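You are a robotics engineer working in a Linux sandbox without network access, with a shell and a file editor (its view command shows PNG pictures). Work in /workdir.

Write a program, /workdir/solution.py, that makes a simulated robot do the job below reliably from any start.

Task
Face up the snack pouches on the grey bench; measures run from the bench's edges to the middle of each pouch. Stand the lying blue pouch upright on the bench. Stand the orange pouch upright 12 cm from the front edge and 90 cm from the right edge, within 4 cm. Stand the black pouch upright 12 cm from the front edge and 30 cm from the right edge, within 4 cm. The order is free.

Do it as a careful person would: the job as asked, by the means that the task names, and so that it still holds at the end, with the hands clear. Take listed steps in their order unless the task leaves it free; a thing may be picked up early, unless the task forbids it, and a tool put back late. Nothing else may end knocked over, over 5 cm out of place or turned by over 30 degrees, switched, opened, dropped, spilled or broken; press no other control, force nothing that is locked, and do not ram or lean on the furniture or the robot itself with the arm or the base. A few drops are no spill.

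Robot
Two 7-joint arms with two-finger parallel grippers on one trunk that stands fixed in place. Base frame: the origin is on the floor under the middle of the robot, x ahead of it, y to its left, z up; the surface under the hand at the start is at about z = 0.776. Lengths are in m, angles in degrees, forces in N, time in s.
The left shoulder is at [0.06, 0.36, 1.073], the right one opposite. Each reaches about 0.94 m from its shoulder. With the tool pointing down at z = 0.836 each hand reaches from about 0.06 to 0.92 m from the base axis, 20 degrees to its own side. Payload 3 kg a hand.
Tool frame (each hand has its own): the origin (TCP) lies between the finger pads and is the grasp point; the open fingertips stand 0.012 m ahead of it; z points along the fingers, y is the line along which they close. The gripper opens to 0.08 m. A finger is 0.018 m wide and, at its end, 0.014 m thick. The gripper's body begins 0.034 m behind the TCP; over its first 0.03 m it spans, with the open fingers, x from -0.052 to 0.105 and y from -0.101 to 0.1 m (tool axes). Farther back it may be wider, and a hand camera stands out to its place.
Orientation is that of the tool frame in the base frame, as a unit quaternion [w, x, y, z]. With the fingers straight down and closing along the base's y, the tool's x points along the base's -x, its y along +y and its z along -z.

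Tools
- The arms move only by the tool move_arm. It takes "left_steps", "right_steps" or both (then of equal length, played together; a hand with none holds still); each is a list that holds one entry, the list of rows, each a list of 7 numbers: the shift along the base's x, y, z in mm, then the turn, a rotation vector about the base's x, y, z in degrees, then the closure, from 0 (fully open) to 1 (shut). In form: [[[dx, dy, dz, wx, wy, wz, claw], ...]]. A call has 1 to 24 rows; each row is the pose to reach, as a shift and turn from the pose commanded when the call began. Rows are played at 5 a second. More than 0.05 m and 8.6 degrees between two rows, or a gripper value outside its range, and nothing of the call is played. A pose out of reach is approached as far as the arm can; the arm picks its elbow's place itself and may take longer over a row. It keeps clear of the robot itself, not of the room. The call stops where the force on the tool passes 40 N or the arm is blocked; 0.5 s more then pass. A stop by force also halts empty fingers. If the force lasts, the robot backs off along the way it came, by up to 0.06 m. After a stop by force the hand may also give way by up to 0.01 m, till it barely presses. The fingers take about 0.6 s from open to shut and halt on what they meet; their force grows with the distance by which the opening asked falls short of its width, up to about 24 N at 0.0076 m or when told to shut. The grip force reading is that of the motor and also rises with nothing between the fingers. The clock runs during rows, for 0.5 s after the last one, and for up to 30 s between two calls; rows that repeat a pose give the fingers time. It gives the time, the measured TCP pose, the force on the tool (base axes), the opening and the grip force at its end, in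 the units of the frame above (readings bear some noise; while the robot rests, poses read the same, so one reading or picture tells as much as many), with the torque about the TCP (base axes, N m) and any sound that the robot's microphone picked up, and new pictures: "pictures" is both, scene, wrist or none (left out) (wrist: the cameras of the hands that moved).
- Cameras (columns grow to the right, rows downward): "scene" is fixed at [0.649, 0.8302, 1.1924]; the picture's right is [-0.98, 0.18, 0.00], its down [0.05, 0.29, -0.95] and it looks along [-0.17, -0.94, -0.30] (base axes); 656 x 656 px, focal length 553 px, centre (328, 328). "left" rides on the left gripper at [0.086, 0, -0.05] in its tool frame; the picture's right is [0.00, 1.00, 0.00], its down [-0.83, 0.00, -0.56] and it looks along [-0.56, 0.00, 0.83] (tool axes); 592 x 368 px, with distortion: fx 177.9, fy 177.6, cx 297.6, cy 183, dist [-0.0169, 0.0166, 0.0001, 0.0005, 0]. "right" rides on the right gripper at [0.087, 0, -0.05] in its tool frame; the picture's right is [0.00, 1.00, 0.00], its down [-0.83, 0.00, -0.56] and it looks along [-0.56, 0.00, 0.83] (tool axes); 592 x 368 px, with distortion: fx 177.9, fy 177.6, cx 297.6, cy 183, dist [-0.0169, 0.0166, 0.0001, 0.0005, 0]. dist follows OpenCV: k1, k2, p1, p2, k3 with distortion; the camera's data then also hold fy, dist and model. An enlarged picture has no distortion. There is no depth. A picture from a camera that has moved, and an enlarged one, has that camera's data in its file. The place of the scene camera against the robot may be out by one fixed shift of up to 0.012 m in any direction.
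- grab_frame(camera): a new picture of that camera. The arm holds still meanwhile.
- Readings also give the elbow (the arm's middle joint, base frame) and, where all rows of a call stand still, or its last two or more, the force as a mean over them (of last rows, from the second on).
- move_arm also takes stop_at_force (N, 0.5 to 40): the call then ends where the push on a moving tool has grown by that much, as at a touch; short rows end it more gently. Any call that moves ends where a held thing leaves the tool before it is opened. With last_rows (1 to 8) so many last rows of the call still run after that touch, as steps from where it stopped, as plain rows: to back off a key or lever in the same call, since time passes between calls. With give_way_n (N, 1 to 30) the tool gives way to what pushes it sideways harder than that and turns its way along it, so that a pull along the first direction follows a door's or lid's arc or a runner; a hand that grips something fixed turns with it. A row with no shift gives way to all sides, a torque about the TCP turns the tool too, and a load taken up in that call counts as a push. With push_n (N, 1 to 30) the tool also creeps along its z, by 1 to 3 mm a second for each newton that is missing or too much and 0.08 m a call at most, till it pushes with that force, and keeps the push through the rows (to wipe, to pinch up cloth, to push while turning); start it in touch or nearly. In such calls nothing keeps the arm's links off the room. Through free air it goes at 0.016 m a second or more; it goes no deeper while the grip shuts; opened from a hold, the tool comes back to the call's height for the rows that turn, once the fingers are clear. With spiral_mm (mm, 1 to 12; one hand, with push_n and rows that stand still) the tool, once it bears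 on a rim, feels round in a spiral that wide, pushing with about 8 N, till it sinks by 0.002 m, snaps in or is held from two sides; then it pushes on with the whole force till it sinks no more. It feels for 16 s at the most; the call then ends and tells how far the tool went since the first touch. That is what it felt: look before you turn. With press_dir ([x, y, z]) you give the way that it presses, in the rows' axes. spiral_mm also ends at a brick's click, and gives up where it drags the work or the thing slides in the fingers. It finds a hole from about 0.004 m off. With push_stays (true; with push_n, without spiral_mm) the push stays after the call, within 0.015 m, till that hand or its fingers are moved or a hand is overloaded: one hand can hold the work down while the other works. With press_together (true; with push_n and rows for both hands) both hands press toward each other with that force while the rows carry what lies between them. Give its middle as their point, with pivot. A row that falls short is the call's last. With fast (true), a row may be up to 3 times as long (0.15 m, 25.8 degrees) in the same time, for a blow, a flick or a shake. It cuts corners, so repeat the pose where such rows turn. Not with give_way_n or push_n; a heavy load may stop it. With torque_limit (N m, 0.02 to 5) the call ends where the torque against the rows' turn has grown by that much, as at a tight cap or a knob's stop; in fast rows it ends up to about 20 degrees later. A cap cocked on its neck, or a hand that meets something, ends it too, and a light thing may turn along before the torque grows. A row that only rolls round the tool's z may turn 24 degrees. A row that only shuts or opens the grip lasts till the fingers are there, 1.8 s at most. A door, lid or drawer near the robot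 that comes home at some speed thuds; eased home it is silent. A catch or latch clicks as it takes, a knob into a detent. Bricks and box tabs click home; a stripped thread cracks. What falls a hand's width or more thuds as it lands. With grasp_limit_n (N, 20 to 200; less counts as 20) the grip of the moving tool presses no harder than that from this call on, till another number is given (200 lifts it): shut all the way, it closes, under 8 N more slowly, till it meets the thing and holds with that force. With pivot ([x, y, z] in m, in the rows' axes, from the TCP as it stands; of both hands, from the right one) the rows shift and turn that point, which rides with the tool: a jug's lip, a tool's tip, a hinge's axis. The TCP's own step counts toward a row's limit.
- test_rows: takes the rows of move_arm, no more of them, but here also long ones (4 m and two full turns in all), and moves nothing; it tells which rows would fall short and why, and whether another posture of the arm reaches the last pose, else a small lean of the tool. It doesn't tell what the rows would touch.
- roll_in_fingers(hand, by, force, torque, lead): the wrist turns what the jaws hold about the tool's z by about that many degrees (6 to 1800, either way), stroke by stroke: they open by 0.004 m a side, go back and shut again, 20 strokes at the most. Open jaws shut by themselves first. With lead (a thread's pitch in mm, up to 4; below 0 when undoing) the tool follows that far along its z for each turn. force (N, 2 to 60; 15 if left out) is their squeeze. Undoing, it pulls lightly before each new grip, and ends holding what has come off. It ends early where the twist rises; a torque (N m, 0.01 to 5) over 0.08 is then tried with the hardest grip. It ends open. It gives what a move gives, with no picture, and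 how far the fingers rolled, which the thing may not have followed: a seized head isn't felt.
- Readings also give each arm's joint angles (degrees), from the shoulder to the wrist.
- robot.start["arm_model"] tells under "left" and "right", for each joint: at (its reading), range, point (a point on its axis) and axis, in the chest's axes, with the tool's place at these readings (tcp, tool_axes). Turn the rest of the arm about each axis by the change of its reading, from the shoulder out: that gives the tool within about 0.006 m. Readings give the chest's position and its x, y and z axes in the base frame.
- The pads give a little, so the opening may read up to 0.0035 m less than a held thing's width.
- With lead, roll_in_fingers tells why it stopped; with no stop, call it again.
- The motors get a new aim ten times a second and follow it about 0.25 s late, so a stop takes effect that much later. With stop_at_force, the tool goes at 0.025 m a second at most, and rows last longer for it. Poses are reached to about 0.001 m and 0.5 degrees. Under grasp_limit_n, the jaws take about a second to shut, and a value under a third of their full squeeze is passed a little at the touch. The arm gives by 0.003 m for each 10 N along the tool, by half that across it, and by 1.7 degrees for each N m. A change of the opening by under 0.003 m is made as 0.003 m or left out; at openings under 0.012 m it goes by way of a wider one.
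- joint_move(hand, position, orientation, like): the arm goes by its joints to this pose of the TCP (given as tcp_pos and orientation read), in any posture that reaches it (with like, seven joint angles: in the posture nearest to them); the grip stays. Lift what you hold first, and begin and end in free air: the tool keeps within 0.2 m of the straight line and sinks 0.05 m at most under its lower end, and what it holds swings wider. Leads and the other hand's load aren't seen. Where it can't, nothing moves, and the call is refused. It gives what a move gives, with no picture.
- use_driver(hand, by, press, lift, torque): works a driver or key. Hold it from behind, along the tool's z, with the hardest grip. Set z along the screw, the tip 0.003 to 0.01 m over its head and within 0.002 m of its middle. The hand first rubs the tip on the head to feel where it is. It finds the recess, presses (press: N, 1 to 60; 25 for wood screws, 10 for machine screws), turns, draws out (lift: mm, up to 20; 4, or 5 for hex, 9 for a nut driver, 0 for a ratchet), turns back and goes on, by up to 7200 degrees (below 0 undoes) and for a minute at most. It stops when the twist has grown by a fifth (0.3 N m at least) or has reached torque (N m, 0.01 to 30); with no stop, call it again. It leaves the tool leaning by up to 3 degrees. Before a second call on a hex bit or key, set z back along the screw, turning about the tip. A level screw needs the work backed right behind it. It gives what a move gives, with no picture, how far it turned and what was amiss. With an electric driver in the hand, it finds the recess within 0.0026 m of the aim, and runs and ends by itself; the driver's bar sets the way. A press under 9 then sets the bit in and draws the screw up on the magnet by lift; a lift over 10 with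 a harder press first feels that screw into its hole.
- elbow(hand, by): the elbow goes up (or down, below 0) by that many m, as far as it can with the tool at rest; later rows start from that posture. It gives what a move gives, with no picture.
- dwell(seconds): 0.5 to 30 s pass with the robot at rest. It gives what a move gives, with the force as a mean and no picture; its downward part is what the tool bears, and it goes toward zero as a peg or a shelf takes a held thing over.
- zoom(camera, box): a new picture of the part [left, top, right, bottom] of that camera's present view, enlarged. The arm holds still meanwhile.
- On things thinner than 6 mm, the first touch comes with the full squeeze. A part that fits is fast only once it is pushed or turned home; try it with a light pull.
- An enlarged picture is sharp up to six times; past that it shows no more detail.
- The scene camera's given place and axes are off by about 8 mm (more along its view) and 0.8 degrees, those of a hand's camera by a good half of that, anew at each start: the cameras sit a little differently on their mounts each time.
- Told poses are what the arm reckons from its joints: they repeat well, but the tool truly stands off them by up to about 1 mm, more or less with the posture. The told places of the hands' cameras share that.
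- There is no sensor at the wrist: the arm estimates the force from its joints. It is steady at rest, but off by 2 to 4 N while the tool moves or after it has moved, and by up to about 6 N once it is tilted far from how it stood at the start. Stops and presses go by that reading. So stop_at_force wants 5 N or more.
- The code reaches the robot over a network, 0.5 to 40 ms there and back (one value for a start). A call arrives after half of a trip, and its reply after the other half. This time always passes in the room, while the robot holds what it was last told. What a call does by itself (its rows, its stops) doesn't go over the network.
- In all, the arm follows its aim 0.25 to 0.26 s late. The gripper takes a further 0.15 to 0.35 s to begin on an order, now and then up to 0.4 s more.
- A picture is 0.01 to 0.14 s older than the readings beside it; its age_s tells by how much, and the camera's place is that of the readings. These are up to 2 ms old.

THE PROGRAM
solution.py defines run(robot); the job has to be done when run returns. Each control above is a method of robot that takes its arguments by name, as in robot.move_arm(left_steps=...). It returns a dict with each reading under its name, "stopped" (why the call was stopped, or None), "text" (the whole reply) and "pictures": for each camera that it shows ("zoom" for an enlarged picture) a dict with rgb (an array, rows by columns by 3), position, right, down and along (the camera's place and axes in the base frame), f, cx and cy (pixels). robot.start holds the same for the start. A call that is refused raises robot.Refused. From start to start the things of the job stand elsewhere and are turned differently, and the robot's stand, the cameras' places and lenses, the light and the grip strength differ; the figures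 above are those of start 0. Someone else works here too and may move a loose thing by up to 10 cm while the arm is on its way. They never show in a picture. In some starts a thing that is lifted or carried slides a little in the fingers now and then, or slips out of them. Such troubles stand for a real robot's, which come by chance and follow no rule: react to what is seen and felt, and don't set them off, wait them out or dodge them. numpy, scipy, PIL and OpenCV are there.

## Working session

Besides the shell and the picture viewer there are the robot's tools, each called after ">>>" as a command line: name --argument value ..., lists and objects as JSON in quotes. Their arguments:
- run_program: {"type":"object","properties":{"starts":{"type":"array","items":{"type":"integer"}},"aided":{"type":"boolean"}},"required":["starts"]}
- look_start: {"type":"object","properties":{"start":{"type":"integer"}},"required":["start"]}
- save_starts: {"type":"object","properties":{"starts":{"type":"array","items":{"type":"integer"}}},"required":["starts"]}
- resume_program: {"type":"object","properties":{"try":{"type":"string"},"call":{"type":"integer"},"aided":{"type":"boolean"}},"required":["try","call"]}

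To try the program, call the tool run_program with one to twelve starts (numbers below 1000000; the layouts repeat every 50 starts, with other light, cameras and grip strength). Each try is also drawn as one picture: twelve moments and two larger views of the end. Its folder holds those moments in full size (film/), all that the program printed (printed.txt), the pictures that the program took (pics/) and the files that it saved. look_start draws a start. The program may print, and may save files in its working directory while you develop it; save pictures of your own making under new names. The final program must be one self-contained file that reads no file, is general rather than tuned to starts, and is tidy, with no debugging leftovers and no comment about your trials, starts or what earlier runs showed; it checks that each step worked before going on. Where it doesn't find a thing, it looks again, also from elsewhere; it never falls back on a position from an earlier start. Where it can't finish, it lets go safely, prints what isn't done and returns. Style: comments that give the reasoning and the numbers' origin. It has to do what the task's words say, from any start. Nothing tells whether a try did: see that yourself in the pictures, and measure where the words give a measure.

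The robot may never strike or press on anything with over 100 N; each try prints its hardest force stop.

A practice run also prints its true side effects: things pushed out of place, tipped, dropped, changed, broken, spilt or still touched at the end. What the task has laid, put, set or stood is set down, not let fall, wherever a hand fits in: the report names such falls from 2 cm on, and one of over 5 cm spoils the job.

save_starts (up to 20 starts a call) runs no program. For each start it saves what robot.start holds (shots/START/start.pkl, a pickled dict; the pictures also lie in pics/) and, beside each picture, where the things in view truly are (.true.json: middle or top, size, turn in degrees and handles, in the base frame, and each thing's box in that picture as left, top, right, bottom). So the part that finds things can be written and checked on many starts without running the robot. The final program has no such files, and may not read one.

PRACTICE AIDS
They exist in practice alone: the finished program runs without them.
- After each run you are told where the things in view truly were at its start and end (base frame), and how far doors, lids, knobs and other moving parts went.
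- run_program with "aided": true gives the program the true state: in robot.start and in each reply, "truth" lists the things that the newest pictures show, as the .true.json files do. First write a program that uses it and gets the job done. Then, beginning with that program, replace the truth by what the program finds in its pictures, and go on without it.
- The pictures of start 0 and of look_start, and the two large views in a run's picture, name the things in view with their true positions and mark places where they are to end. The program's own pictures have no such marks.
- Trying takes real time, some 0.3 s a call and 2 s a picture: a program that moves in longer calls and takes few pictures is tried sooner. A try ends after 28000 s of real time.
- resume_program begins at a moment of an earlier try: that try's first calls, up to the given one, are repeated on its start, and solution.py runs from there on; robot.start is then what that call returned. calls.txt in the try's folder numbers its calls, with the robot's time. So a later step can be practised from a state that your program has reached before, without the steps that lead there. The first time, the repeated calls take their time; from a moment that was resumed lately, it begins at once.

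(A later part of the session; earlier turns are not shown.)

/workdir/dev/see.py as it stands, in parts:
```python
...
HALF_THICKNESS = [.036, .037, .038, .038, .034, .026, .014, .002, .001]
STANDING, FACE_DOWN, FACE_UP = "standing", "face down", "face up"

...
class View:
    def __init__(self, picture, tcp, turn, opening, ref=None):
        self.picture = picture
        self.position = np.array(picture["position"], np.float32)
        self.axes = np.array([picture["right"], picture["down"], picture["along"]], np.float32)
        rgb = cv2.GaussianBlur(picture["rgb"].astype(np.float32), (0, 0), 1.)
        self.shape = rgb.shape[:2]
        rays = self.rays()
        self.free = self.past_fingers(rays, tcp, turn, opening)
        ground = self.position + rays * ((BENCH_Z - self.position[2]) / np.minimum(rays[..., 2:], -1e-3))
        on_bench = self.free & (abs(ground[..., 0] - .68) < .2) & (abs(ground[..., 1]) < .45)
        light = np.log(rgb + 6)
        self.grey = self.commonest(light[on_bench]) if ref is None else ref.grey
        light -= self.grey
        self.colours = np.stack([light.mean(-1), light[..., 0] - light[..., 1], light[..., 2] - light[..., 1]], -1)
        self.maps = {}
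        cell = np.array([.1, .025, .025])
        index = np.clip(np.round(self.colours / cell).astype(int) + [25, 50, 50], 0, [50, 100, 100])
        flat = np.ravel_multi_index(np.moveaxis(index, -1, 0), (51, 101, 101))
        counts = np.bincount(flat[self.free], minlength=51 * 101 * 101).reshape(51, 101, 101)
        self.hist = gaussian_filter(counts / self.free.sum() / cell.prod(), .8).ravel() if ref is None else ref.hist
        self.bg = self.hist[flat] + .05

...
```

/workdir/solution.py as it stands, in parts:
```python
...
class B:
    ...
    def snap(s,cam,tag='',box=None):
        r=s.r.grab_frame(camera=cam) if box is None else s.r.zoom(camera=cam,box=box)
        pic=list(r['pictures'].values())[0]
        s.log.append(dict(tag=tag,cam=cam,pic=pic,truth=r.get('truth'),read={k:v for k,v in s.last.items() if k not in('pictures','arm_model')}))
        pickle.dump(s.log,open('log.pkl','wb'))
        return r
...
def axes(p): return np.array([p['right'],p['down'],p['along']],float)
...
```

View /workdir/dev/v.png

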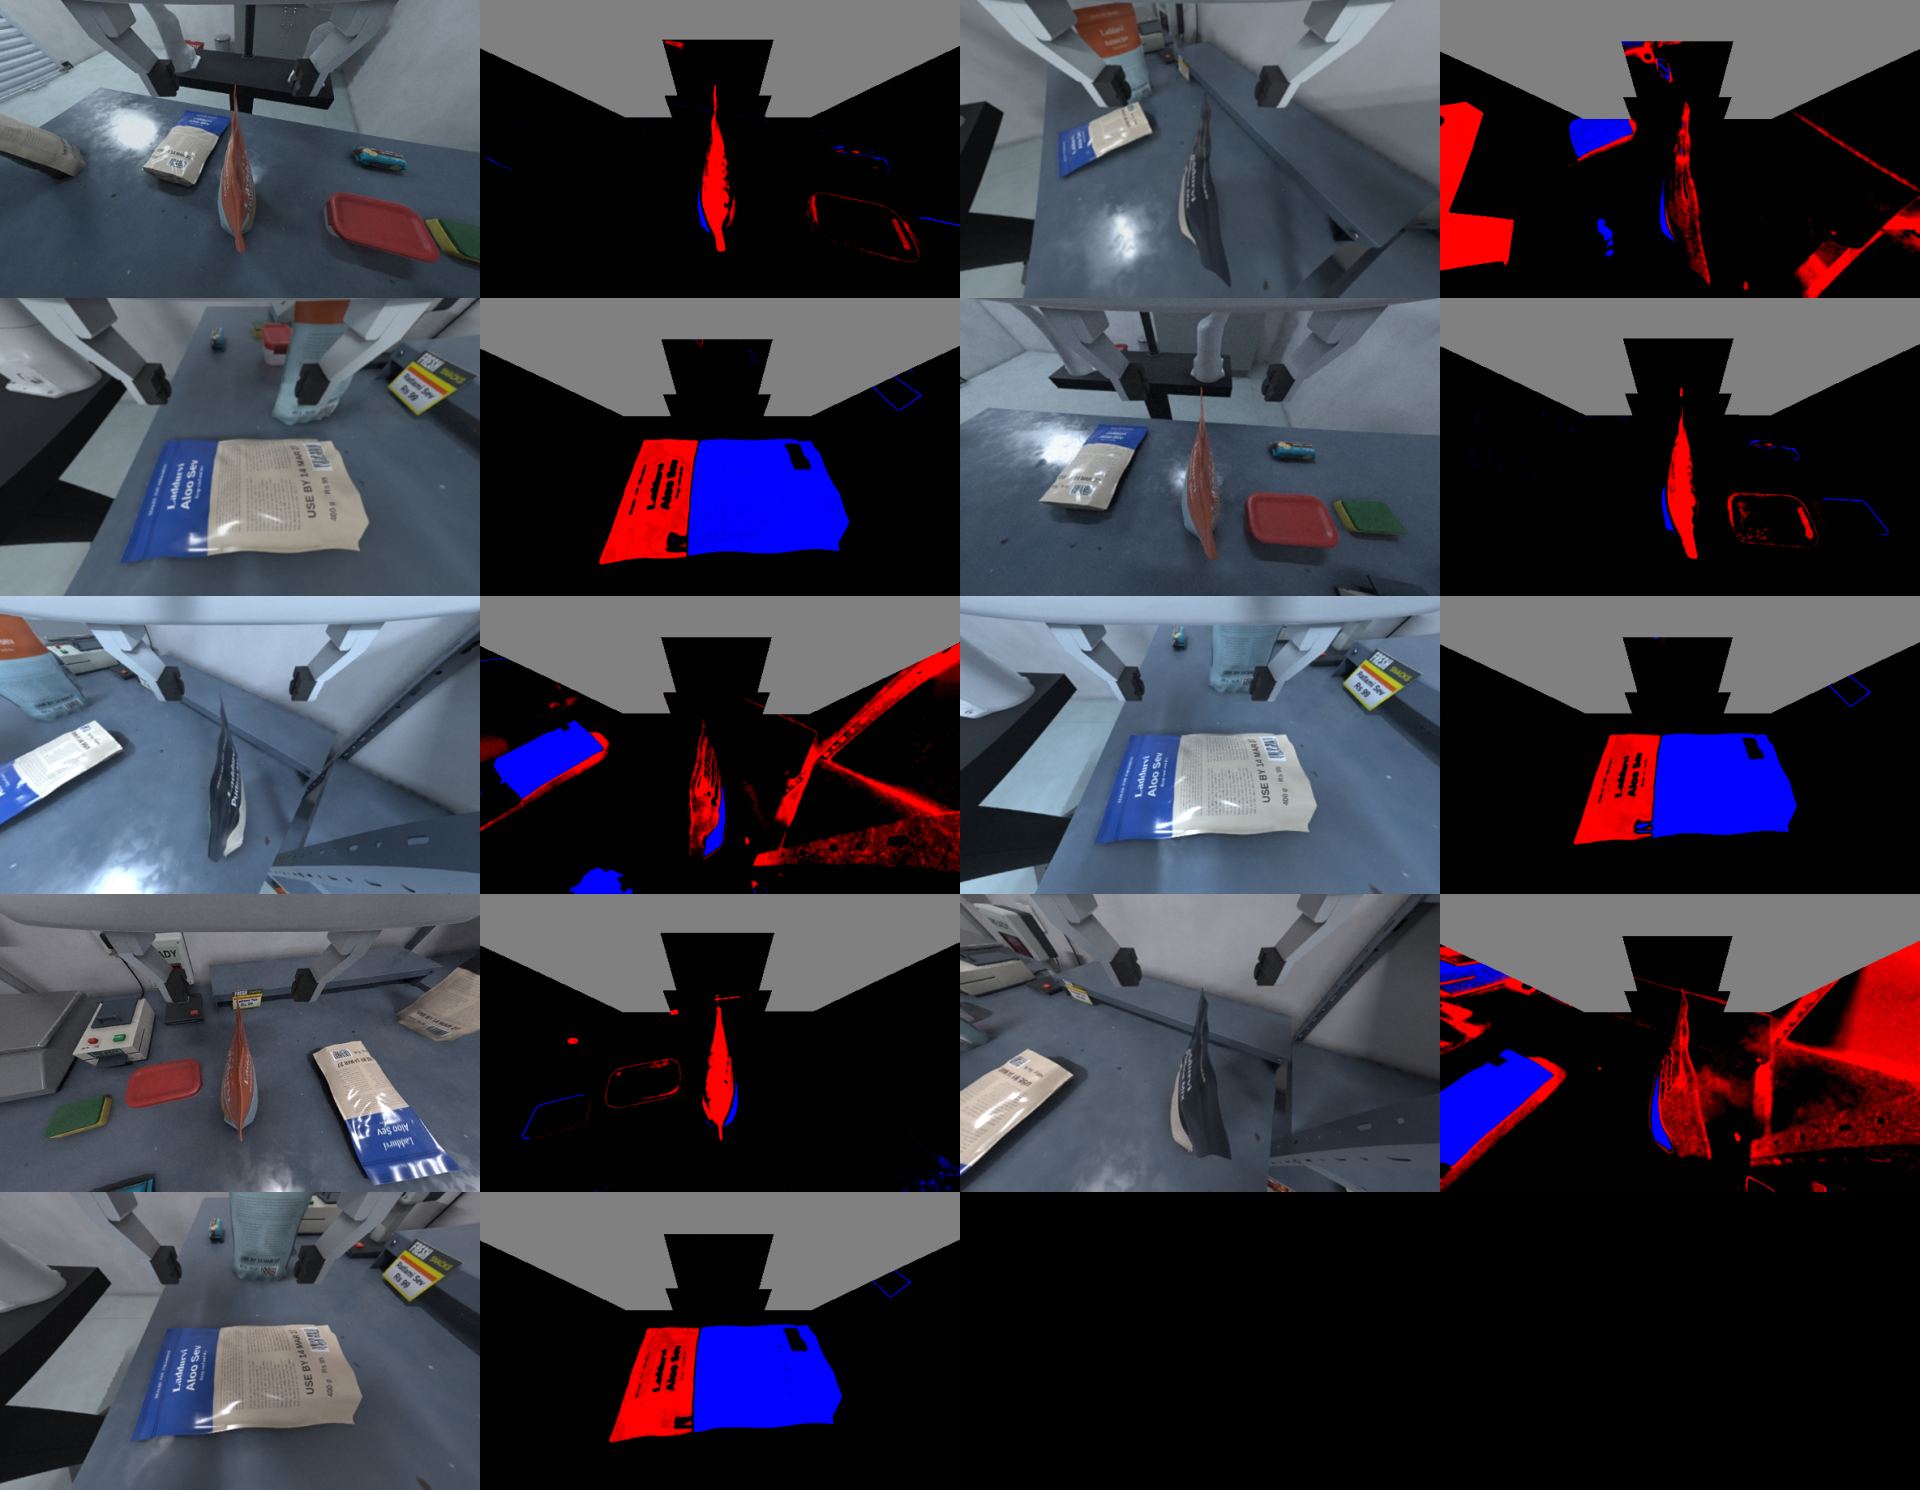

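```bash
cd /workdir/dev; cat > main.py <<'E'
"""Face up three snack pouches on a bench, with two arms and their wrist cameras.

Both hands look down on the bench. Its edges are fitted as straight colour steps, the pouches by
matching a model of their shape and print. A standing pouch is pinched by its top seal, carried just
above the bench, turned to face the front and lowered until the bench takes its weight. A lying one
offers nothing to pinch, so it is slid until its seal overhangs the front edge, taken there and swung
up about its foot. After every such move the bench is looked at anew, and what is amiss is done again.

Lengths are in m, angles in degrees, forces in N; x is ahead of the robot, y to its left.
"""
import itertools
from dataclasses import dataclass, replace
from functools import lru_cache

import cv2
import numpy as np
from scipy.ndimage import gaussian_filter
from scipy.spatial import cKDTree
from scipy.spatial.transform import Rotation

# ---------------------------------------------------------------- the job

BENCH_Z = 0.776
# Colour: (from the front edge, from the right edge, accepted error). The task allows 4 cm, of which
# 1.5 cm are left to the cameras. Blue may stand anywhere that keeps it out of the others' way.
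PLACES = {"orange": (.12, .90, .025), "blue": (.25, .60, .09), "black": (.12, .30, .025)}
ROUNDS = 14

# ---------------------------------------------------------------- the pouches

# Outline of the product: half its width and half its thickness at these heights above its foot.
HEIGHT = .283
LEVELS = [0, .02, .05, .08, .12, .175, .223, .26, HEIGHT]
HALF_WIDTH = [.065, .076, .074, .074, .077, .085, .090, .0925, .0925]
HALF_THICKNESS = [.036, .037, .038, .038, .034, .026, .014, .002, .001]
STANDING, FACE_DOWN, FACE_UP = "standing", "face down", "face up"

# Printed colours as (mean, spread) of log brightness, log red/green and log blue/green, all taken
# relative to the grey bench, which cancels a camera's exposure and colour cast.
BEIGE = ((.50, .16, -.21), (.25, .035, .04))
PALE_BLUE = ((.27, -.07, -.07), (.18, .03, .03))
YELLOW = ((-.02, .30, -.90), (.22, .06, .20))
# The zones of the print: top, back and front stripe, round window, lower front.
PRINTS = {
    "blue": (((-.05, -.27, .42), (.28, .12, .13)), BEIGE, YELLOW, BEIGE),
    "orange": (((-.05, .66, -.43), (.22, .14, .11)), PALE_BLUE, YELLOW, PALE_BLUE),
    "black": (((-.72, .07, -.06), (.25, .04, .045)), BEIGE,
              ((-.62, -.18, -.78), (.22, .08, .22)), ((-.82, .16, -.20), (.20, .10, .12))),
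}
GOOD_FIT = .25  # a fit runs from -1 (background only) to 1; lettering and gloss cost about half

# ---------------------------------------------------------------- the handling

PINCH_DEPTH = .031  # below the top edge: a shallower pinch creeps off, a deeper one crumples the film
PINCH_Z = BENCH_Z + HEIGHT - PINCH_DEPTH
CARRY_Z = PINCH_Z + .05  # a hanging pouch lengthens and creeps by up to 4 cm
HOVER_Z = BENCH_Z + HEIGHT + .03  # the fingertips, 12 mm ahead of the tool point, clear the seal
BELLY_Z = BENCH_Z + 2 * max(HALF_THICKNESS)
BELLY = .04  # a lying pouch is highest and heaviest this far footward of its middle
OVERHANG = .052  # room for the pinch and for the lower finger to pass the bench's edge
EDGE_PINCH_DEPTH = .026
EDGE_LEAN = 55  # from the vertical; flatter, the hand's body would not clear the bench as it rises
WEIGHT_STEP = 2.3  # a good half of a pouch's 4 N


def wrap(angle):
    return (angle + 180) % 360 - 180


def heading(angle):
    return np.array([np.cos(np.radians(angle)), np.sin(np.radians(angle))])


def about_z(angle):
    return Rotation.from_euler("z", angle, degrees=True)


class Setback(Exception):
    """A step did not work out, so the bench has to be looked at anew."""


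# ---------------------------------------------------------------- seeing


def skin(level, across, side, state):
    """Points of the film; across runs from -1 to 1, side is 1 on the front and -1 on the back."""
    half_thickness = np.interp(level, LEVELS, HALF_THICKNESS)
    depth = side * half_thickness * (1 - across ** 2) ** .8  # a lens-shaped section
    width = across * np.interp(level, LEVELS, HALF_WIDTH)
    if state == STANDING:
        return np.stack([depth, width, level], -1)
    # A lying pouch sags, so that its underside follows the bench.
    return np.stack([level - HEIGHT / 2, width, half_thickness + .004 + (depth if state == FACE_UP else -depth)], -1)


@lru_cache(None)
def patches(state, rows):
    """The film cut into patches: their middles, outward normals as long as their areas, print zones."""
    columns = rows // 2
    level, across, side = (v.ravel() for v in np.meshgrid(
        (np.arange(rows) + .5) * HEIGHT / rows, (np.arange(columns) + .5) * 2 / columns - 1, [1, -1]))
    up, over = HEIGHT / rows / 2, .999 / columns
    points = skin(level, across, side, state)
    normals = np.cross(skin(level + up, across, side, state) - skin(level - up, across, side, state),
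                       skin(level, across + over, side, state) - skin(level, across - over, side, state))
    normals *= np.sign((normals * (points - skin(level, across, 0, state))).sum(1))[:, None]
    window = np.hypot(across * np.interp(level, LEVELS, HALF_WIDTH), level - .085) < .06
    zone = np.select([level > .175, (side < 0) | (level > .15), window, level > .122], [0, 1, 2, 0], 3)
    return points.astype(np.float32), normals.astype(np.float32), zone


@dataclass
class Pouch:
    colour: str
    state: str
    xy: np.ndarray  # its middle
    yaw: float  # where its front faces if it stands, where its top points if it lies
    fit: float = 0.
    score: float = 0.

    def along(self, distance):
        return self.xy + distance * heading(self.yaw)

    def points(self):
        return about_z(self.yaw).apply(patches(self.state, 14)[0]) + [*self.xy, BENCH_Z]


class View:
    """A wrist camera's picture, turned into evidence for and against each printed colour."""

    def __init__(self, picture, arm):
        self.picture = picture
        self.position = np.array(picture["position"], np.float32)
        self.axes = np.array([picture["right"], picture["down"], picture["along"]], np.float32)
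        light = np.log(cv2.GaussianBlur(picture["rgb"].astype(np.float32), (0, 0), 1.) + 6)
        rays = self.rays()
        self.free = self.past_fingers(rays, arm)

        # A camera's first picture shows the whole bench and little of the pouches. It serves all
        # later ones as the standard of grey and of what colours the background has.
        first = arm.first_view or self
        if first is self:
            ground = self.position + rays * (BENCH_Z - self.position[2]) / np.minimum(rays[..., 2:], -1e-3)
            within_reach = (abs(ground[..., 0] - .7) < .2) & (abs(ground[..., 1]) < .45)
            self.grey = np.median(light[within_reach & (self.free > 0)], 0)
        red, green, blue = np.moveaxis(light - first.grey, -1, 0)
        self.colours = np.dstack([(red + green + blue) / 3, red - green, blue - green])
        cell, bins = np.array([.1, .025, .025]), np.array([51, 101, 101])
        index = np.clip(np.round(self.colours / cell).astype(int) + bins // 2, 0, bins - 1)
        index = np.ravel_multi_index(np.moveaxis(index, -1, 0), bins)
        if first is self:
            counts = np.bincount(index[self.free > 0], minlength=bins.prod()).reshape(bins)
            self.histogram = gaussian_filter(counts / counts.sum() / cell.prod(), .8).ravel()
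        self.background = first.histogram[index] + .05
        self.maps = {}

    def rays(self):
        p = self.picture
        lens = np.array([[p["f"], 0, p["cx"]], [0, p["fy"], p["cy"]], [0, 0, 1]])
        pixels = np.dstack(np.indices(p["rgb"].shape[:2], np.float32)[::-1])
        flat = cv2.undistortPoints(pixels.reshape(-1, 1, 2), lens, np.array(p["dist"], float))
        return np.dstack([flat.reshape(pixels.shape), np.ones(pixels.shape[:2])]) @ self.axes

    def past_fingers(self, rays, arm):
        """1 where a ray passes the hand, whose black pads would pass for the black pouch, else 0."""
        eye, rays = arm.turn.inv().apply(self.position - arm.position), rays @ arm.turn.as_matrix()
        free = True
        for face in (-.012, .012):  # a finger is 18 mm wide; its links spread outward behind it
            hit = eye + rays * (face - eye[0]) / np.minimum(rays[..., :1], -1e-3)
            aside, behind = abs(hit[..., 1]) - arm.opening / 2, .02 - hit[..., 2]
            free = free & (behind < .045) & ~((behind > 0) & (aside > -.008) & (aside < .025 + behind))
        return free.astype(np.float32)

    def project(self, x, y, z):
        p = self.picture
        x, y, z = x - self.position[0], y - self.position[1], z - self.position[2]
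        right, down, along = (a[0] * x + a[1] * y + a[2] * z for a in self.axes)
        u, v = (np.clip(w / np.maximum(along, 1e-3), -3, 3) for w in (right, down))
        square = u * u + v * v
        bend = 1 + square * (p["dist"][0] + p["dist"][1] * square)  # the other terms are under a pixel
        return (p["f"] * u * bend + p["cx"]).astype(np.float32), (p["fy"] * v * bend + p["cy"]).astype(np.float32)

    def evidence(self, colour, zone):
        """For each pixel, from -1 to 1: the log odds that it shows this zone and not the background."""
        if (colour, zone) not in self.maps:
            mean, spread = PRINTS[colour][zone]
            log_density = (-.5 * (((self.colours - mean) / spread) ** 2).sum(-1)
                           - np.log((2 * np.pi) ** 1.5 * np.prod(spread)))
            odds = np.clip((log_density - np.log(self.background)) / 2, -1, 1)
            self.maps[colour, zone] = (odds * self.free).astype(np.float32)
        return self.maps[colour, zone]

    def edge(self, axis, span, stretch):
        """Where the bench ends toward low x (axis 0) or low y (axis 1), or None if it doesn't show."""
        across, along = np.arange(*span, .002), np.arange(*stretch, .005)
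        strengths = []
        for slope in np.linspace(-.03, .03, 13):  # the camera may sit a little askew
            a, b = np.broadcast_arrays(across[:, None] + slope * (along - along.mean()), along)
            u, v = self.project(*((a, b) if axis == 0 else (b, a)), BENCH_Z)
            seen = cv2.remap(self.free, u, v, cv2.INTER_NEAREST)
            colours = cv2.remap(self.colours, u, v, cv2.INTER_LINEAR) / [.25, .04, .04]
            # A step in colour over 16 mm, with the bench's grey on its inner side.
            step = np.tanh(np.linalg.norm(colours[8:] - colours[:-8], axis=-1) / 2)
            grey = np.linalg.norm(colours[8:], axis=-1) < 2.2
            strengths.append((step * grey * seen[8:] * seen[:-8]).mean(1))
        strength = max(strengths, key=np.max)
        if strength.max() < .45:
            return None
        peak = np.maximum(strength - .6 * strength.max(), 0) * (abs(np.arange(len(strength)) - strength.argmax()) < 6)
        return across[4:-4] @ peak / peak.sum()


def match(views, colour, state, poses, rows):
    """For poses (x, y, yaw): the evidence summed over the solid angle that the pouch fills, and that angle."""
    points, normals, zones = patches(state, rows)
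    poses = np.asarray(poses, np.float32)
    cos, sin = np.cos(np.radians(poses[:, 2:])), np.sin(np.radians(poses[:, 2:]))
    scores, filled = np.zeros((4, len(poses))), np.zeros(len(poses))
    for zone in np.unique(zones):
        (px, py, pz), (nx, ny, nz) = points[zones == zone].T, normals[zones == zone].T
        x, y, z = poses[:, :1] + cos * px - sin * py, poses[:, 1:2] + sin * px + cos * py, pz + BENCH_Z
        for view in views:
            dx, dy, dz = view.position[0] - x, view.position[1] - y, view.position[2] - z
            facing = (cos * nx - sin * ny) * dx + (sin * nx + cos * ny) * dy + nz * dz
            angle = np.maximum(facing, 0) / (dx * dx + dy * dy + dz * dz) ** 1.5
            u, v = view.project(x, y, z)
            scores[zone] += (angle * cv2.remap(view.evidence(colour, zone), u, v, cv2.INTER_LINEAR)).sum(1)
            filled += (angle * cv2.remap(view.free, u, v, cv2.INTER_NEAREST)).sum(1)
    # Blue and black have the same beige back, so the top's colour has to give a fifth of the score.
    return np.minimum(scores.sum(0), 5 * scores[0]), filled


def refine(views, pouch):
    """Climbs to the best match nearby, in ever finer steps."""
    pose, moves = np.array([*pouch.xy, pouch.yaw]), np.array(list(itertools.product((0, -1, 1), repeat=3)))
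    for step, rows in ((.012, 16), (.006, 24), (.003, 40), (.0015, 40)):
        for _ in range(8):
            poses = pose + moves * [step, step, np.degrees(step / .08)]
            scores, filled = match(views, pouch.colour, pouch.state, poses, rows)
            best = scores.argmax()
            pose = poses[best]
            if best == 0:
                break
    return replace(pouch, xy=pose[:2], yaw=wrap(pose[2]), score=scores[best], fit=scores[best] / (filled[best] + .005))


def find(views, colour, low, high, states=(STANDING, FACE_DOWN, FACE_UP)):
    """The pouch of that colour between the corners low and high, or None."""
    grid = np.array(list(itertools.product(np.arange(low[0], high[0], .03), np.arange(low[1], high[1], .03),
                                           range(0, 360, 30))))
    candidates = []
    for state in states:
        scores = np.concatenate([match(views, colour, state, part, 10)[0]
                                 for part in np.array_split(grid, len(grid) // 2000 + 1)])
        for _ in range(4):
            pose = grid[scores.argmax()]
            candidates.append(refine(views, Pouch(colour, state, pose[:2], pose[2])))
            scores[(np.hypot(*(grid - pose)[:, :2].T) < .07) & (abs(wrap(grid[:, 2] - pose[2])) < 45)] = -np.inf
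    best = max(candidates, key=lambda pouch: pouch.score)
    return best if best.fit > GOOD_FIT else None


# ---------------------------------------------------------------- moving

DOWN = Rotation.from_quat([0, 1, 0, 0])
# The underside of the hand's body and camera in the tool frame, and the same outline further up.
HAND = np.array([(x, y, z) for z in (-.034, -.09, -.15) for x, y in (
    (-.052, 0), (-.03, -.1), (-.03, .1), (.03, -.1), (.03, .1), (0, -.05), (0, .05),
    (.07, -.04), (.07, .04), (.115, -.03), (.115, .03))])


def hand_pose(xy, z, yaw, lean=0, toward=0):
    """Place, turn about the vertical, and the fingers' lean toward a bearing, in the turned axes.

    At yaw 0 the fingers close along y. Poses of this form can be blended without losing count of
    which way round the wrist is wound.
    """
    ahead, aside = lean * heading(toward - yaw)
    return np.array([*xy, z, yaw, aside, -ahead])


def orientation(pose):
    return about_z(pose[3]) * Rotation.from_rotvec([pose[4], pose[5], 0], degrees=True) * DOWN


def at_height(pose, z):
    return np.array([*pose[:2], z, *pose[3:]])


def subdivide(way, step, turn):
    poses = []
    for a, b in zip(way, way[1:]):
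        count = max(np.linalg.norm((b - a)[:3]) / step, np.linalg.norm((b - a)[3:]) / turn, 1)
        poses.extend(np.linspace(a, b, int(np.ceil(count)) + 1)[1:])
    return poses


class Arm:
    def __init__(self, robot, side):
        self.robot, self.side = robot, side
        self.sign = 1 if side == "left" else -1
        self.closure = 0.
        self.first_view = None
        # From here the camera sees the whole bench and the pouches' tops past the fingers.
        self.lookout = hand_pose((.40, .25 * self.sign), 1.33, 0, 8)
        # The wrist is wound and unwound here: above the pouches and short of the rack beside them.
        self.gate = (.50, .25 * self.sign), 1.22
        self.note(robot.start)

    def note(self, reply):
        w, x, y, z = reply[f"{self.side}_orientation"]
        self.turn = Rotation.from_quat([x, y, z, w])
        self.position = np.array(reply[f"{self.side}_tcp_pos"])
        self.upward_force = reply[f"{self.side}_ft_force"][2]
        self.opening = reply[f"{self.side}_width"]
        self.squeeze = reply[f"{self.side}_grip_force"]

    @property
    def pose(self):
        upright = self.turn * DOWN.inv()
        _, _, z, w = upright.as_quat()
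        yaw = wrap(np.degrees(2 * np.arctan2(z, w)) + 45 * self.sign) - 45 * self.sign
        return np.array([*self.position, yaw, *(about_z(-yaw) * upright).as_rotvec(degrees=True)[:2]])

    def yaws(self, pouch):
        """Pairs of yaws within the wrist's range: closing along the pouch's bearing now, and once it points at the robot."""
        for half_turns, full_turns in itertools.product(range(-3, 3), (-1, 0, 1)):
            first = pouch.yaw + 90 + 180 * half_turns
            last = first + wrap(180 - pouch.yaw) + 360 * full_turns
            if all(-110 < -self.sign * yaw < 205 for yaw in (first, last)):
                yield first, last

    def rows(self, poses):
        return {f"{self.side}_steps": [[
            [*map(float, (pose[:3] - self.position) * 1000),
             *map(float, (orientation(pose) * self.turn.inv()).as_rotvec(degrees=True)), self.closure]
            for pose in poses]]}

    def reaches(self, way):
        poses = subdivide([self.pose, *way], 1., 75)
        return "fall short" not in self.robot.test_rows(**self.rows(poses))["text"]

    def play(self, poses, **options):
        """Plays the poses, 24 to a call; gives the reason if the robot stopped."""
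        for i in range(0, len(poses), 24):
            reply = self.robot.move_arm(**self.rows(poses[i:i + 24]), **options)
            self.note(reply)
            if reply["stopped"]:
                return reply["stopped"]
        return None

    def follow(self, poses):
        stopped = self.play(poses)
        if stopped or np.linalg.norm(self.position - poses[-1][:3]) > .01:
            raise Setback(stopped or f"the {self.side} hand fell short")

    def move(self, *way, step=.04):
        self.follow(subdivide([self.pose, *way], step, 7.5))

    def glide(self, pose):
        """Starts and ends softly, so that a hanging pouch doesn't swing."""
        start = self.pose
        count = int(max(np.linalg.norm((pose - start)[:3]) / .014, np.linalg.norm((pose - start)[3:]) / 5, 3)) + 1
        share = np.linspace(0, 1, count + 1)[1:, None]
        self.follow(start + (pose - start) * share ** 2 * (3 - 2 * share))

    def touch(self, pose, force):
        """Goes slowly toward the pose; tells whether something stopped the hand on the way."""
        return bool(self.play(subdivide([self.pose, pose], .02, 7.5), stop_at_force=force))

    def grip(self, closure):
        self.closure = float(closure)
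        self.play([self.pose])

    def pinch(self):
        """Shuts on a seal. The film yields slowly, so the full force may take some seconds to come."""
        for _ in range(6):
            self.grip(1)
            if self.squeeze > 15 and self.opening < .004:
                return
        raise Setback("the fingers did not shut on the seal")

    def look(self):
        view = View(self.robot.grab_frame(camera=self.side)["pictures"][self.side], self)
        self.first_view = self.first_view or view
        return view

    def withdraw(self, shift=(0, 0, 0)):
        """Goes up, then back to the lookout, or that far from it."""
        pose, target = self.pose, self.lookout + [*shift, 0, 0, 0]
        way = [] if pose[2] > self.gate[1] else [at_height(pose, max(pose[2], HOVER_Z + .01)),
                                                 hand_pose(*self.gate, pose[3])]
        if np.abs(pose - target).max() > .002:
            self.closure = 0.
            self.play(subdivide([pose, *way, target], .04, 7.5))


# ---------------------------------------------------------------- the work


@dataclass
class Plan:
    arm: Arm
    pouch: Pouch
    way: list  # the hand's poses, in their order
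    room: float  # the least gap to the other pouches and to the rack's side of the bench
    effort: float

    @property
    def cost(self):
        return self.effort + 150 * max(.04 - self.room, 0)


class Job:
    def __init__(self, robot):
        self.arms = [Arm(robot, "left"), Arm(robot, "right")]
        self.corner = None  # the bench's front right one
        self.views = {}
        self.pouches = {}

    def place(self, colour):
        return self.corner + PLACES[colour][:2]

    def done(self, colour):
        pouch = self.pouches.get(colour)
        return (pouch is not None and pouch.state == STANDING
                and np.linalg.norm(pouch.xy - self.place(colour)) < PLACES[colour][2])

    def find_corner(self):
        left, right = (self.views[arm] for arm in self.arms)
        # Each camera measures the front edge below itself; the mean halves their mounting errors.
        fronts = [x for x in (left.edge(0, (.2, .65), (-.1, .5)), right.edge(0, (.2, .65), (-.42, .1))) if x is not None]
        if not fronts or np.ptp(fronts) > .03:
            return None
        front = np.mean(fronts)
        side = right.edge(1, (-.85, -.25), (front + .01, front + .3))
        return None if side is None else np.array([front, side])

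    def survey(self):
        """Finds the bench and the pouches with both cameras, from other places too if need be."""
        self.pouches = {}
        for shift in ((0, 0, 0), (.08, -.1, .04), (-.06, .1, 0), (.12, .05, 0)):
            for arm in self.arms:
                arm.withdraw(shift)
            self.views = {arm: arm.look() for arm in self.arms}
            if self.corner is None:
                self.corner = self.find_corner()
            if self.corner is not None:
                # The arms' part of the bench; it leaves out the like pouches in the rack.
                found = (find(list(self.views.values()), colour, self.corner, self.corner + (.6, 1.3)) for colour in PLACES)
                self.pouches.update({pouch.colour: pouch for pouch in found if pouch})
            if len(self.pouches) == len(PLACES):
                return

    def room(self, way, moved):
        """The least gap that the hand on its way and the pouch at these places leave to other things."""
        hand = np.vstack([orientation(pose).apply(HAND) + pose[:3] for pose in subdivide(way, .03, 20)])
        gap = hand[:, 1].min() - self.corner[1] + .02  # the rack begins 2 cm beyond the right edge
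        others = [pouch.points() for pouch in self.pouches.values() if pouch.colour != moved[0].colour]
        if others:
            points = np.vstack([hand, *(pouch.points() for pouch in moved)])
            gap = min(gap, cKDTree(np.vstack(others)).query(points, distance_upper_bound=.05)[0].min())
        return gap

    @staticmethod
    def sweep(pouch, way):
        """The places that a pouch takes as it follows the hand along that way."""
        offset = np.array([*(pouch.xy - way[0][:2]), 0])
        return [replace(pouch, xy=pose[:2] + about_z(pose[3] - way[0][3]).apply(offset)[:2], yaw=pouch.yaw + pose[3] - way[0][3])
                for pose in [way[0], *subdivide(way, .03, 20)]]

    def carry_plans(self, pouch):
        goal = self.place(pouch.colour)
        routes = (([], 0), ([(goal[0], pouch.xy[1])], .5), ([(pouch.xy[0], goal[1])], .5))
        # Leaning the hand away from the robot extends its reach.
        for arm, lean, (bends, detour) in itertools.product(self.arms, (0, 8, 16, 24), routes):
            for first, last in arm.yaws(pouch):
                pinch = hand_pose(pouch.xy, PINCH_Z, first, lean)
                # The lean across the seal only bends the film and is taken out again. The lean along
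                # it is kept, or else the pouch would hang askew. The turn waits for the goal, where
                # the bench is known to be clear.
                carry = [np.array([*xy, CARRY_Z, yaw, 0, pinch[5]])
                         for xy, yaw in [*((bend, first) for bend in bends), (goal, first), (goal, last)]]
                way = [at_height(pinch, HOVER_Z), pinch, at_height(pinch, CARRY_Z), *carry]
                effort = abs(last - first) / 180 + lean / 8 + detour - 5 * arm.sign * (pouch.xy[1] + goal[1])
                yield Plan(arm, pouch, way, self.room(way, self.sweep(pouch, way[2:])), effort)

    def slide_plans(self, pouch):
        for arm, aside in itertools.product(self.arms, (0, -.03, .03, -.06, .06)):
            lane = self.place(pouch.colour)[1] + aside
            end = (self.corner[0] - OVERHANG + HEIGHT / 2 + BELLY, lane)
            stood = Pouch(pouch.colour, STANDING, np.array([self.corner[0] - OVERHANG + HEIGHT, lane]), 180)
            for first, last in arm.yaws(pouch):
                way = [hand_pose(xy, BELLY_Z, yaw) for xy, yaw in ((pouch.along(-BELLY), first), (end, first), (end, last))]
                # With its camera on the arm's own side, the wrist is in the middle of its range.
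                effort = (abs(last - first) / 90 + 5 * abs(aside) + 2 * (last * arm.sign > 0)
                          - 5 * arm.sign * (pouch.xy[1] + lane - .3))
                yield Plan(arm, pouch, [at_height(way[0], HOVER_Z), *way],
                           self.room(way, [*self.sweep(pouch, way), stood]), effort)

    def best_plan(self, pouch):
        plans = self.carry_plans(pouch) if pouch.state == STANDING else self.slide_plans(pouch)
        for plan in sorted(plans, key=lambda plan: plan.cost)[:40]:
            if plan.arm.reaches([hand_pose(*plan.arm.gate, plan.way[0][3]), *plan.way]):
                return plan
        return None

    def next_plan(self):
        """The first pouch that can be moved with room to spare, else the one with the most room."""
        plans = []
        for colour in PLACES:
            if colour in self.pouches and not self.done(colour) and (plan := self.best_plan(self.pouches[colour])):
                if plan.room > .02:
                    return plan
                plans.append(plan)
        return max(plans, key=lambda plan: plan.room, default=None)

    def confirm(self, arm, pouch):
        """Makes sure that a standing pouch is still where it was, by the other hand's side view."""
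        other = next(a for a in self.arms if a is not arm)
        before, now = refine([self.views[other]], pouch), refine([other.look()], pouch)
        if np.linalg.norm(now.xy - before.xy) > .02 or now.score < .4 * before.score:
            raise Setback(f"the {pouch.colour} pouch has been moved")

    def set_down(self, arm):
        """Lowers the pouch until the bench bears it. The force's error stays the same over like steps."""
        pose, forces = arm.pose, []
        for z in np.arange(pose[2] - .004, PINCH_Z - .008, -.004):
            arm.move(at_height(pose, z))
            forces.append(arm.upward_force)
            if min(forces[-2:]) - min(forces) > WEIGHT_STEP:
                break

    def let_go(self, arm):
        """Opens and rises off the seal, feeling whether the film has stayed caught on a finger."""
        pose = arm.pose
        for closure in (.8, .5, 0):
            arm.grip(closure)
        for _ in range(3):
            forces = []
            for z in np.linspace(pose[2] + .003, max(pose[2] + .01, HOVER_Z), 6):
                arm.move(at_height(pose, z))
                forces.append(arm.upward_force)
                if forces[0] - forces[-1] > WEIGHT_STEP:
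                    break
            else:
                return
            arm.move(pose, step=.01)
            arm.grip(.7)
            arm.grip(0)

    def carry(self, plan):
        arm, (hover, pinch, *way) = plan.arm, plan.way
        arm.move(hand_pose(*arm.gate, hover[3]), hover + [-.04, 0, .03, 0, 0, 0], hover)
        self.confirm(arm, plan.pouch)
        if arm.touch(pinch, 8):
            raise Setback("the hand met something above the pouch")
        self.confirm(arm, plan.pouch)
        arm.pinch()
        unloaded = arm.upward_force
        arm.glide(way[0])
        if unloaded - arm.upward_force < WEIGHT_STEP / 2:
            raise Setback("the pouch did not come up with the hand")
        for pose in way[1:]:
            arm.glide(pose)
        self.set_down(arm)
        self.let_go(arm)

    def look_down(self, arm, pouch, yaw):
        """Measures a lying pouch from close above its top end, where its overhang shows true."""
        arm.move(at_height(arm.pose, max(arm.position[2], BELLY_Z + .07)),
                 hand_pose(pouch.along(.06), BELLY_Z + .07, yaw))
        return self.find_lying(arm, pouch)

    @staticmethod
    def find_lying(arm, pouch):
        found = find([arm.look()], pouch.colour, pouch.xy - .12, pouch.xy + .13, [pouch.state])
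        if found is None or abs(wrap(found.yaw - pouch.yaw)) > 60:
            raise Setback(f"the {pouch.colour} pouch is not where it lay")
        return found

    def slide_to_edge(self, plan):
        """Presses the lying pouch's belly with the open fingers and slides it until its seal overhangs."""
        arm, pouch = plan.arm, plan.pouch
        yaw, last = plan.way[0][3], plan.way[-1][3]
        wanted = np.array([self.corner[0] - OVERHANG, plan.way[-1][1]])
        arm.closure = .3
        arm.move(hand_pose(*arm.gate, yaw), hand_pose(pouch.along(.06), HOVER_Z + .05, yaw))
        for _ in range(7):
            seen = self.look_down(arm, pouch, yaw)
            yaw, pouch = yaw + wrap(seen.yaw - pouch.yaw), seen
            error = pouch.along(HEIGHT / 2) - wanted
            if -.015 < error[0] < .007 and abs(error[1]) < .03 and abs(last - yaw) < 10:
                return pouch, yaw
            belly = pouch.along(-BELLY)
            arm.move(hand_pose(belly, BELLY_Z + .07, yaw), hand_pose(belly, BELLY_Z + .025, yaw))
            touched = arm.touch(hand_pose(belly, BELLY_Z - .02, yaw), 6)
            seen = self.find_lying(arm, pouch)
            if not touched or np.linalg.norm(seen.xy - pouch.xy) > .025:
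                yaw, pouch = yaw + wrap(seen.yaw - pouch.yaw), seen
                continue
            # The film shears by some 5 mm before the pouch follows.
            end = wanted + (HEIGHT / 2 + BELLY, 0)
            end = end + .005 * (end - belly) / (np.linalg.norm(end - belly) + 1e-6)
            arm.move(hand_pose(end, arm.position[2], yaw), hand_pose(end, arm.position[2], last), step=.01)
            yaw, pouch = last, replace(pouch, xy=wanted + (HEIGHT / 2, 0), yaw=180)
        raise Setback(f"the {pouch.colour} pouch would not slide to the edge")

    def stand_up(self, plan):
        arm = plan.arm
        pouch, yaw = self.slide_to_edge(plan)
        inward = pouch.yaw + 180
        # The overhanging seal droops to just below the bench's top; the open fingers span it.
        pinch = hand_pose(pouch.along(HEIGHT / 2 - EDGE_PINCH_DEPTH), BENCH_Z + .012, yaw, EDGE_LEAN, inward)
        before = pinch + [*(.05 * heading(pouch.yaw)), 0, 0, 0, 0]
        arm.move(at_height(before, BELLY_Z + .07), before)
        try:
            if arm.touch(pinch, 10):
                raise Setback("the hand met something at the bench's edge")
            arm.pinch()
        except Setback:
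            arm.grip(.3)
            arm.move(before)
            raise

        # An arc about the foot: should the seal slip, the pouch falls back to where it lay. The
        # pinch comes to stand over the middle of the foot, and ends a little high to let it hang straight.
        radius, arc = HEIGHT - EDGE_PINCH_DEPTH, []
        for angle in range(5, 91, 5):
            (cos, sin), share = heading(angle), angle / 90
            offset = HALF_THICKNESS[0] * min(2 * share, 1)
            z = BENCH_Z + radius * sin + offset * cos + .012 * (1 - share) + .035 * share ** 3
            arc.append(hand_pose(pouch.along(-HEIGHT / 2 + radius * cos - offset * sin), z, yaw,
                                 min(EDGE_LEAN, 90 - angle), inward))
        arm.move(*arc)
        self.set_down(arm)
        self.let_go(arm)

    def recover(self, arm):
        """Sets down what the hand may still hold, and opens it."""
        try:
            if arm.closure == 1 and arm.squeeze > 5:
                self.set_down(arm)
                self.let_go(arm)
        except Setback as setback:
            print(f"While letting go: {setback}")
        arm.grip(0)

    def work(self):
        self.survey()
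        for _ in range(ROUNDS):
            plan = self.next_plan()
            if plan is None:
                return
            try:
                (self.carry if plan.pouch.state == STANDING else self.stand_up)(plan)
            except Setback as setback:
                print(f"Looking again: {setback}")
                self.recover(plan.arm)
            self.survey()

    def report(self):
        for colour in PLACES:
            pouch = self.pouches.get(colour)
            if pouch is None:
                print(f"Not done: the {colour} pouch was not found.")
            else:
                front, side = 100 * (pouch.xy - self.corner)
                print(f"{'Done' if self.done(colour) else 'Not done'}: the {colour} pouch is {pouch.state}, "
                      f"{front:.1f} cm from the front edge and {side:.1f} cm from the right edge.")


def run(robot):
    job = Job(robot)
    try:
        job.work()
    except robot.Refused as refusal:
        print(f"The robot refused a call: {refusal}")
        for arm in job.arms:
            job.recover(arm)
            arm.withdraw()
    job.report()
E
cat > debug.py <<'E'


# ======== dev logging ========
import pickle as _pk
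_LOG=[]; _T=[0]; _TR=[None]; _EV=[]
def _short(t):
    o=[]
    for x in t or []:
        if 'pouch' in x['name']: o.append(f"{x['name'][:4]} {x['centre']} top {x.get('top_z',x.get('foot_top_z',[0,0])[1])}")
    return ' | '.join(o)
def _ev(*a):
    with open('events.txt','a') as f: print(f"{_T[0]:6.1f}",*a,file=f)
_note=Arm.note
def _n(self,reply):
    _note(self,reply); _T[0]=reply['t']; self.q=reply[self.side+'_joint angles']; self.F=reply[self.side+'_ft_force']
    _ev('   ',self.side[0],np.round(self.pose,3).tolist(),'F',self.F,'w',self.opening,self.squeeze,'q',np.round(self.q).astype(int).tolist(),(reply.get('stopped') or '')[:90],_short(reply.get('truth')))
Arm.note=_n
def _look(self):
    r=self.robot.grab_frame(camera=self.side); pic=r['pictures'][self.side]
    _LOG.append(dict(tag=f"{_T[0]:.0f}s",cam=self.side,pic=pic,truth=r.get('truth'),position=self.position,quat=self.turn.as_quat(),opening=self.opening))
    _pk.dump(_LOG,open('log.pkl','wb')); _ev('look',len(_LOG)-1,self.side,_short(r.get('truth')))
    view=View(pic,self); self.first_view=self.first_view or view
    return view
Arm.look=_look
def _ps(p): return None if p is None else f"{p.colour} {p.state} {np.round(p.xy,3).tolist()} {p.yaw:.0f} fit {p.fit:.2f} sc {p.score:.3f}"
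_find=find
def find(*a,**k):
    p=_find(*a,**k); _ev('find',_ps(p)); return p
def _wrap(cls,name,fmt=None):
    f=getattr(cls,name)
    def g(self,*a,**k):
        _ev('>',name)
        try: r=f(self,*a,**k)
        except Setback as e: _ev('SETBACK',name,e); raise
        if fmt: _ev('<',name,fmt(self,r,*a))
        return r
    setattr(cls,name,g)
_wrap(Job,'find_corner',lambda s,r:r)
_wrap(Job,'next_plan',lambda s,r:r and (r.arm.side,r.pouch.colour,round(r.room,3),round(r.effort,2),np.round(r.way[1],3).tolist(),np.round(r.way[-1],3).tolist()))
for _k in('survey','set_down','let_go','carry','stand_up','recover'): _wrap(Job,_k)
_wrap(Arm,'pinch'); _wrap(Arm,'reaches',lambda s,r,w:r)
_confirm=Job.confirm
def _c(self,arm,pouch):
    global refine
    rf=refine
    def refine(*a):
        p=rf(*a); _ev('confirm',_ps(p)); return p
    try: _confirm(self,arm,pouch)
    finally: refine=rf
Job.confirm=_c
E
cd ..; cat dev/main.py dev/debug.py > solution.py; python3 -c "import solution"
```

```text
(no output)
```

>>> run_program --starts '[0]' --aided true

```text
start 0: the program ran to its end; ended at 289 s after 145 calls; force stops 0; side effects: aloo fallen on the floor; aloo fallen was dropped, not set down; picture: runs/012_start0/film.png
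truly, at the start (base frame, m): aloo sev pouch middle [0.599, -0.02, 0.814], turned -90.0 degrees; filling bench top [0.8, 0.26, 0.776], turned -90.0 degrees; ratlami sev pouch middle [0.755, 0.176, 0.917], turned -165.0 degrees; pudina mix pouch middle [0.758, -0.374, 0.917], turned 61.0 degrees; lid middle [0.725, 0.465, 0.835], turned -88.0 degrees; vanilla round pack middle [0.52, 0.55, 0.798], turned -90.0 degrees; food box middle [0.725, 0.465, 0.806], turned -88.0 degrees
truly, at the end (base frame, m): aloo sev pouch middle [0.309, -0.18, 0.024]; filling bench top [0.8, 0.26, 0.776], turned -90.0 degrees; ratlami sev pouch middle [0.514, 0.321, 0.917]; pudina mix pouch middle [0.513, -0.283, 0.917]
Looking again: the blue pouch has been moved
Done: the orange pouch is standing, 12.3 cm from the front edge and 90.8 cm from the right edge.
Not done: the blue pouch was not found.
Done: the black pouch is standing, 11.6 cm from the front edge and 30.2 cm from the right edge.
```

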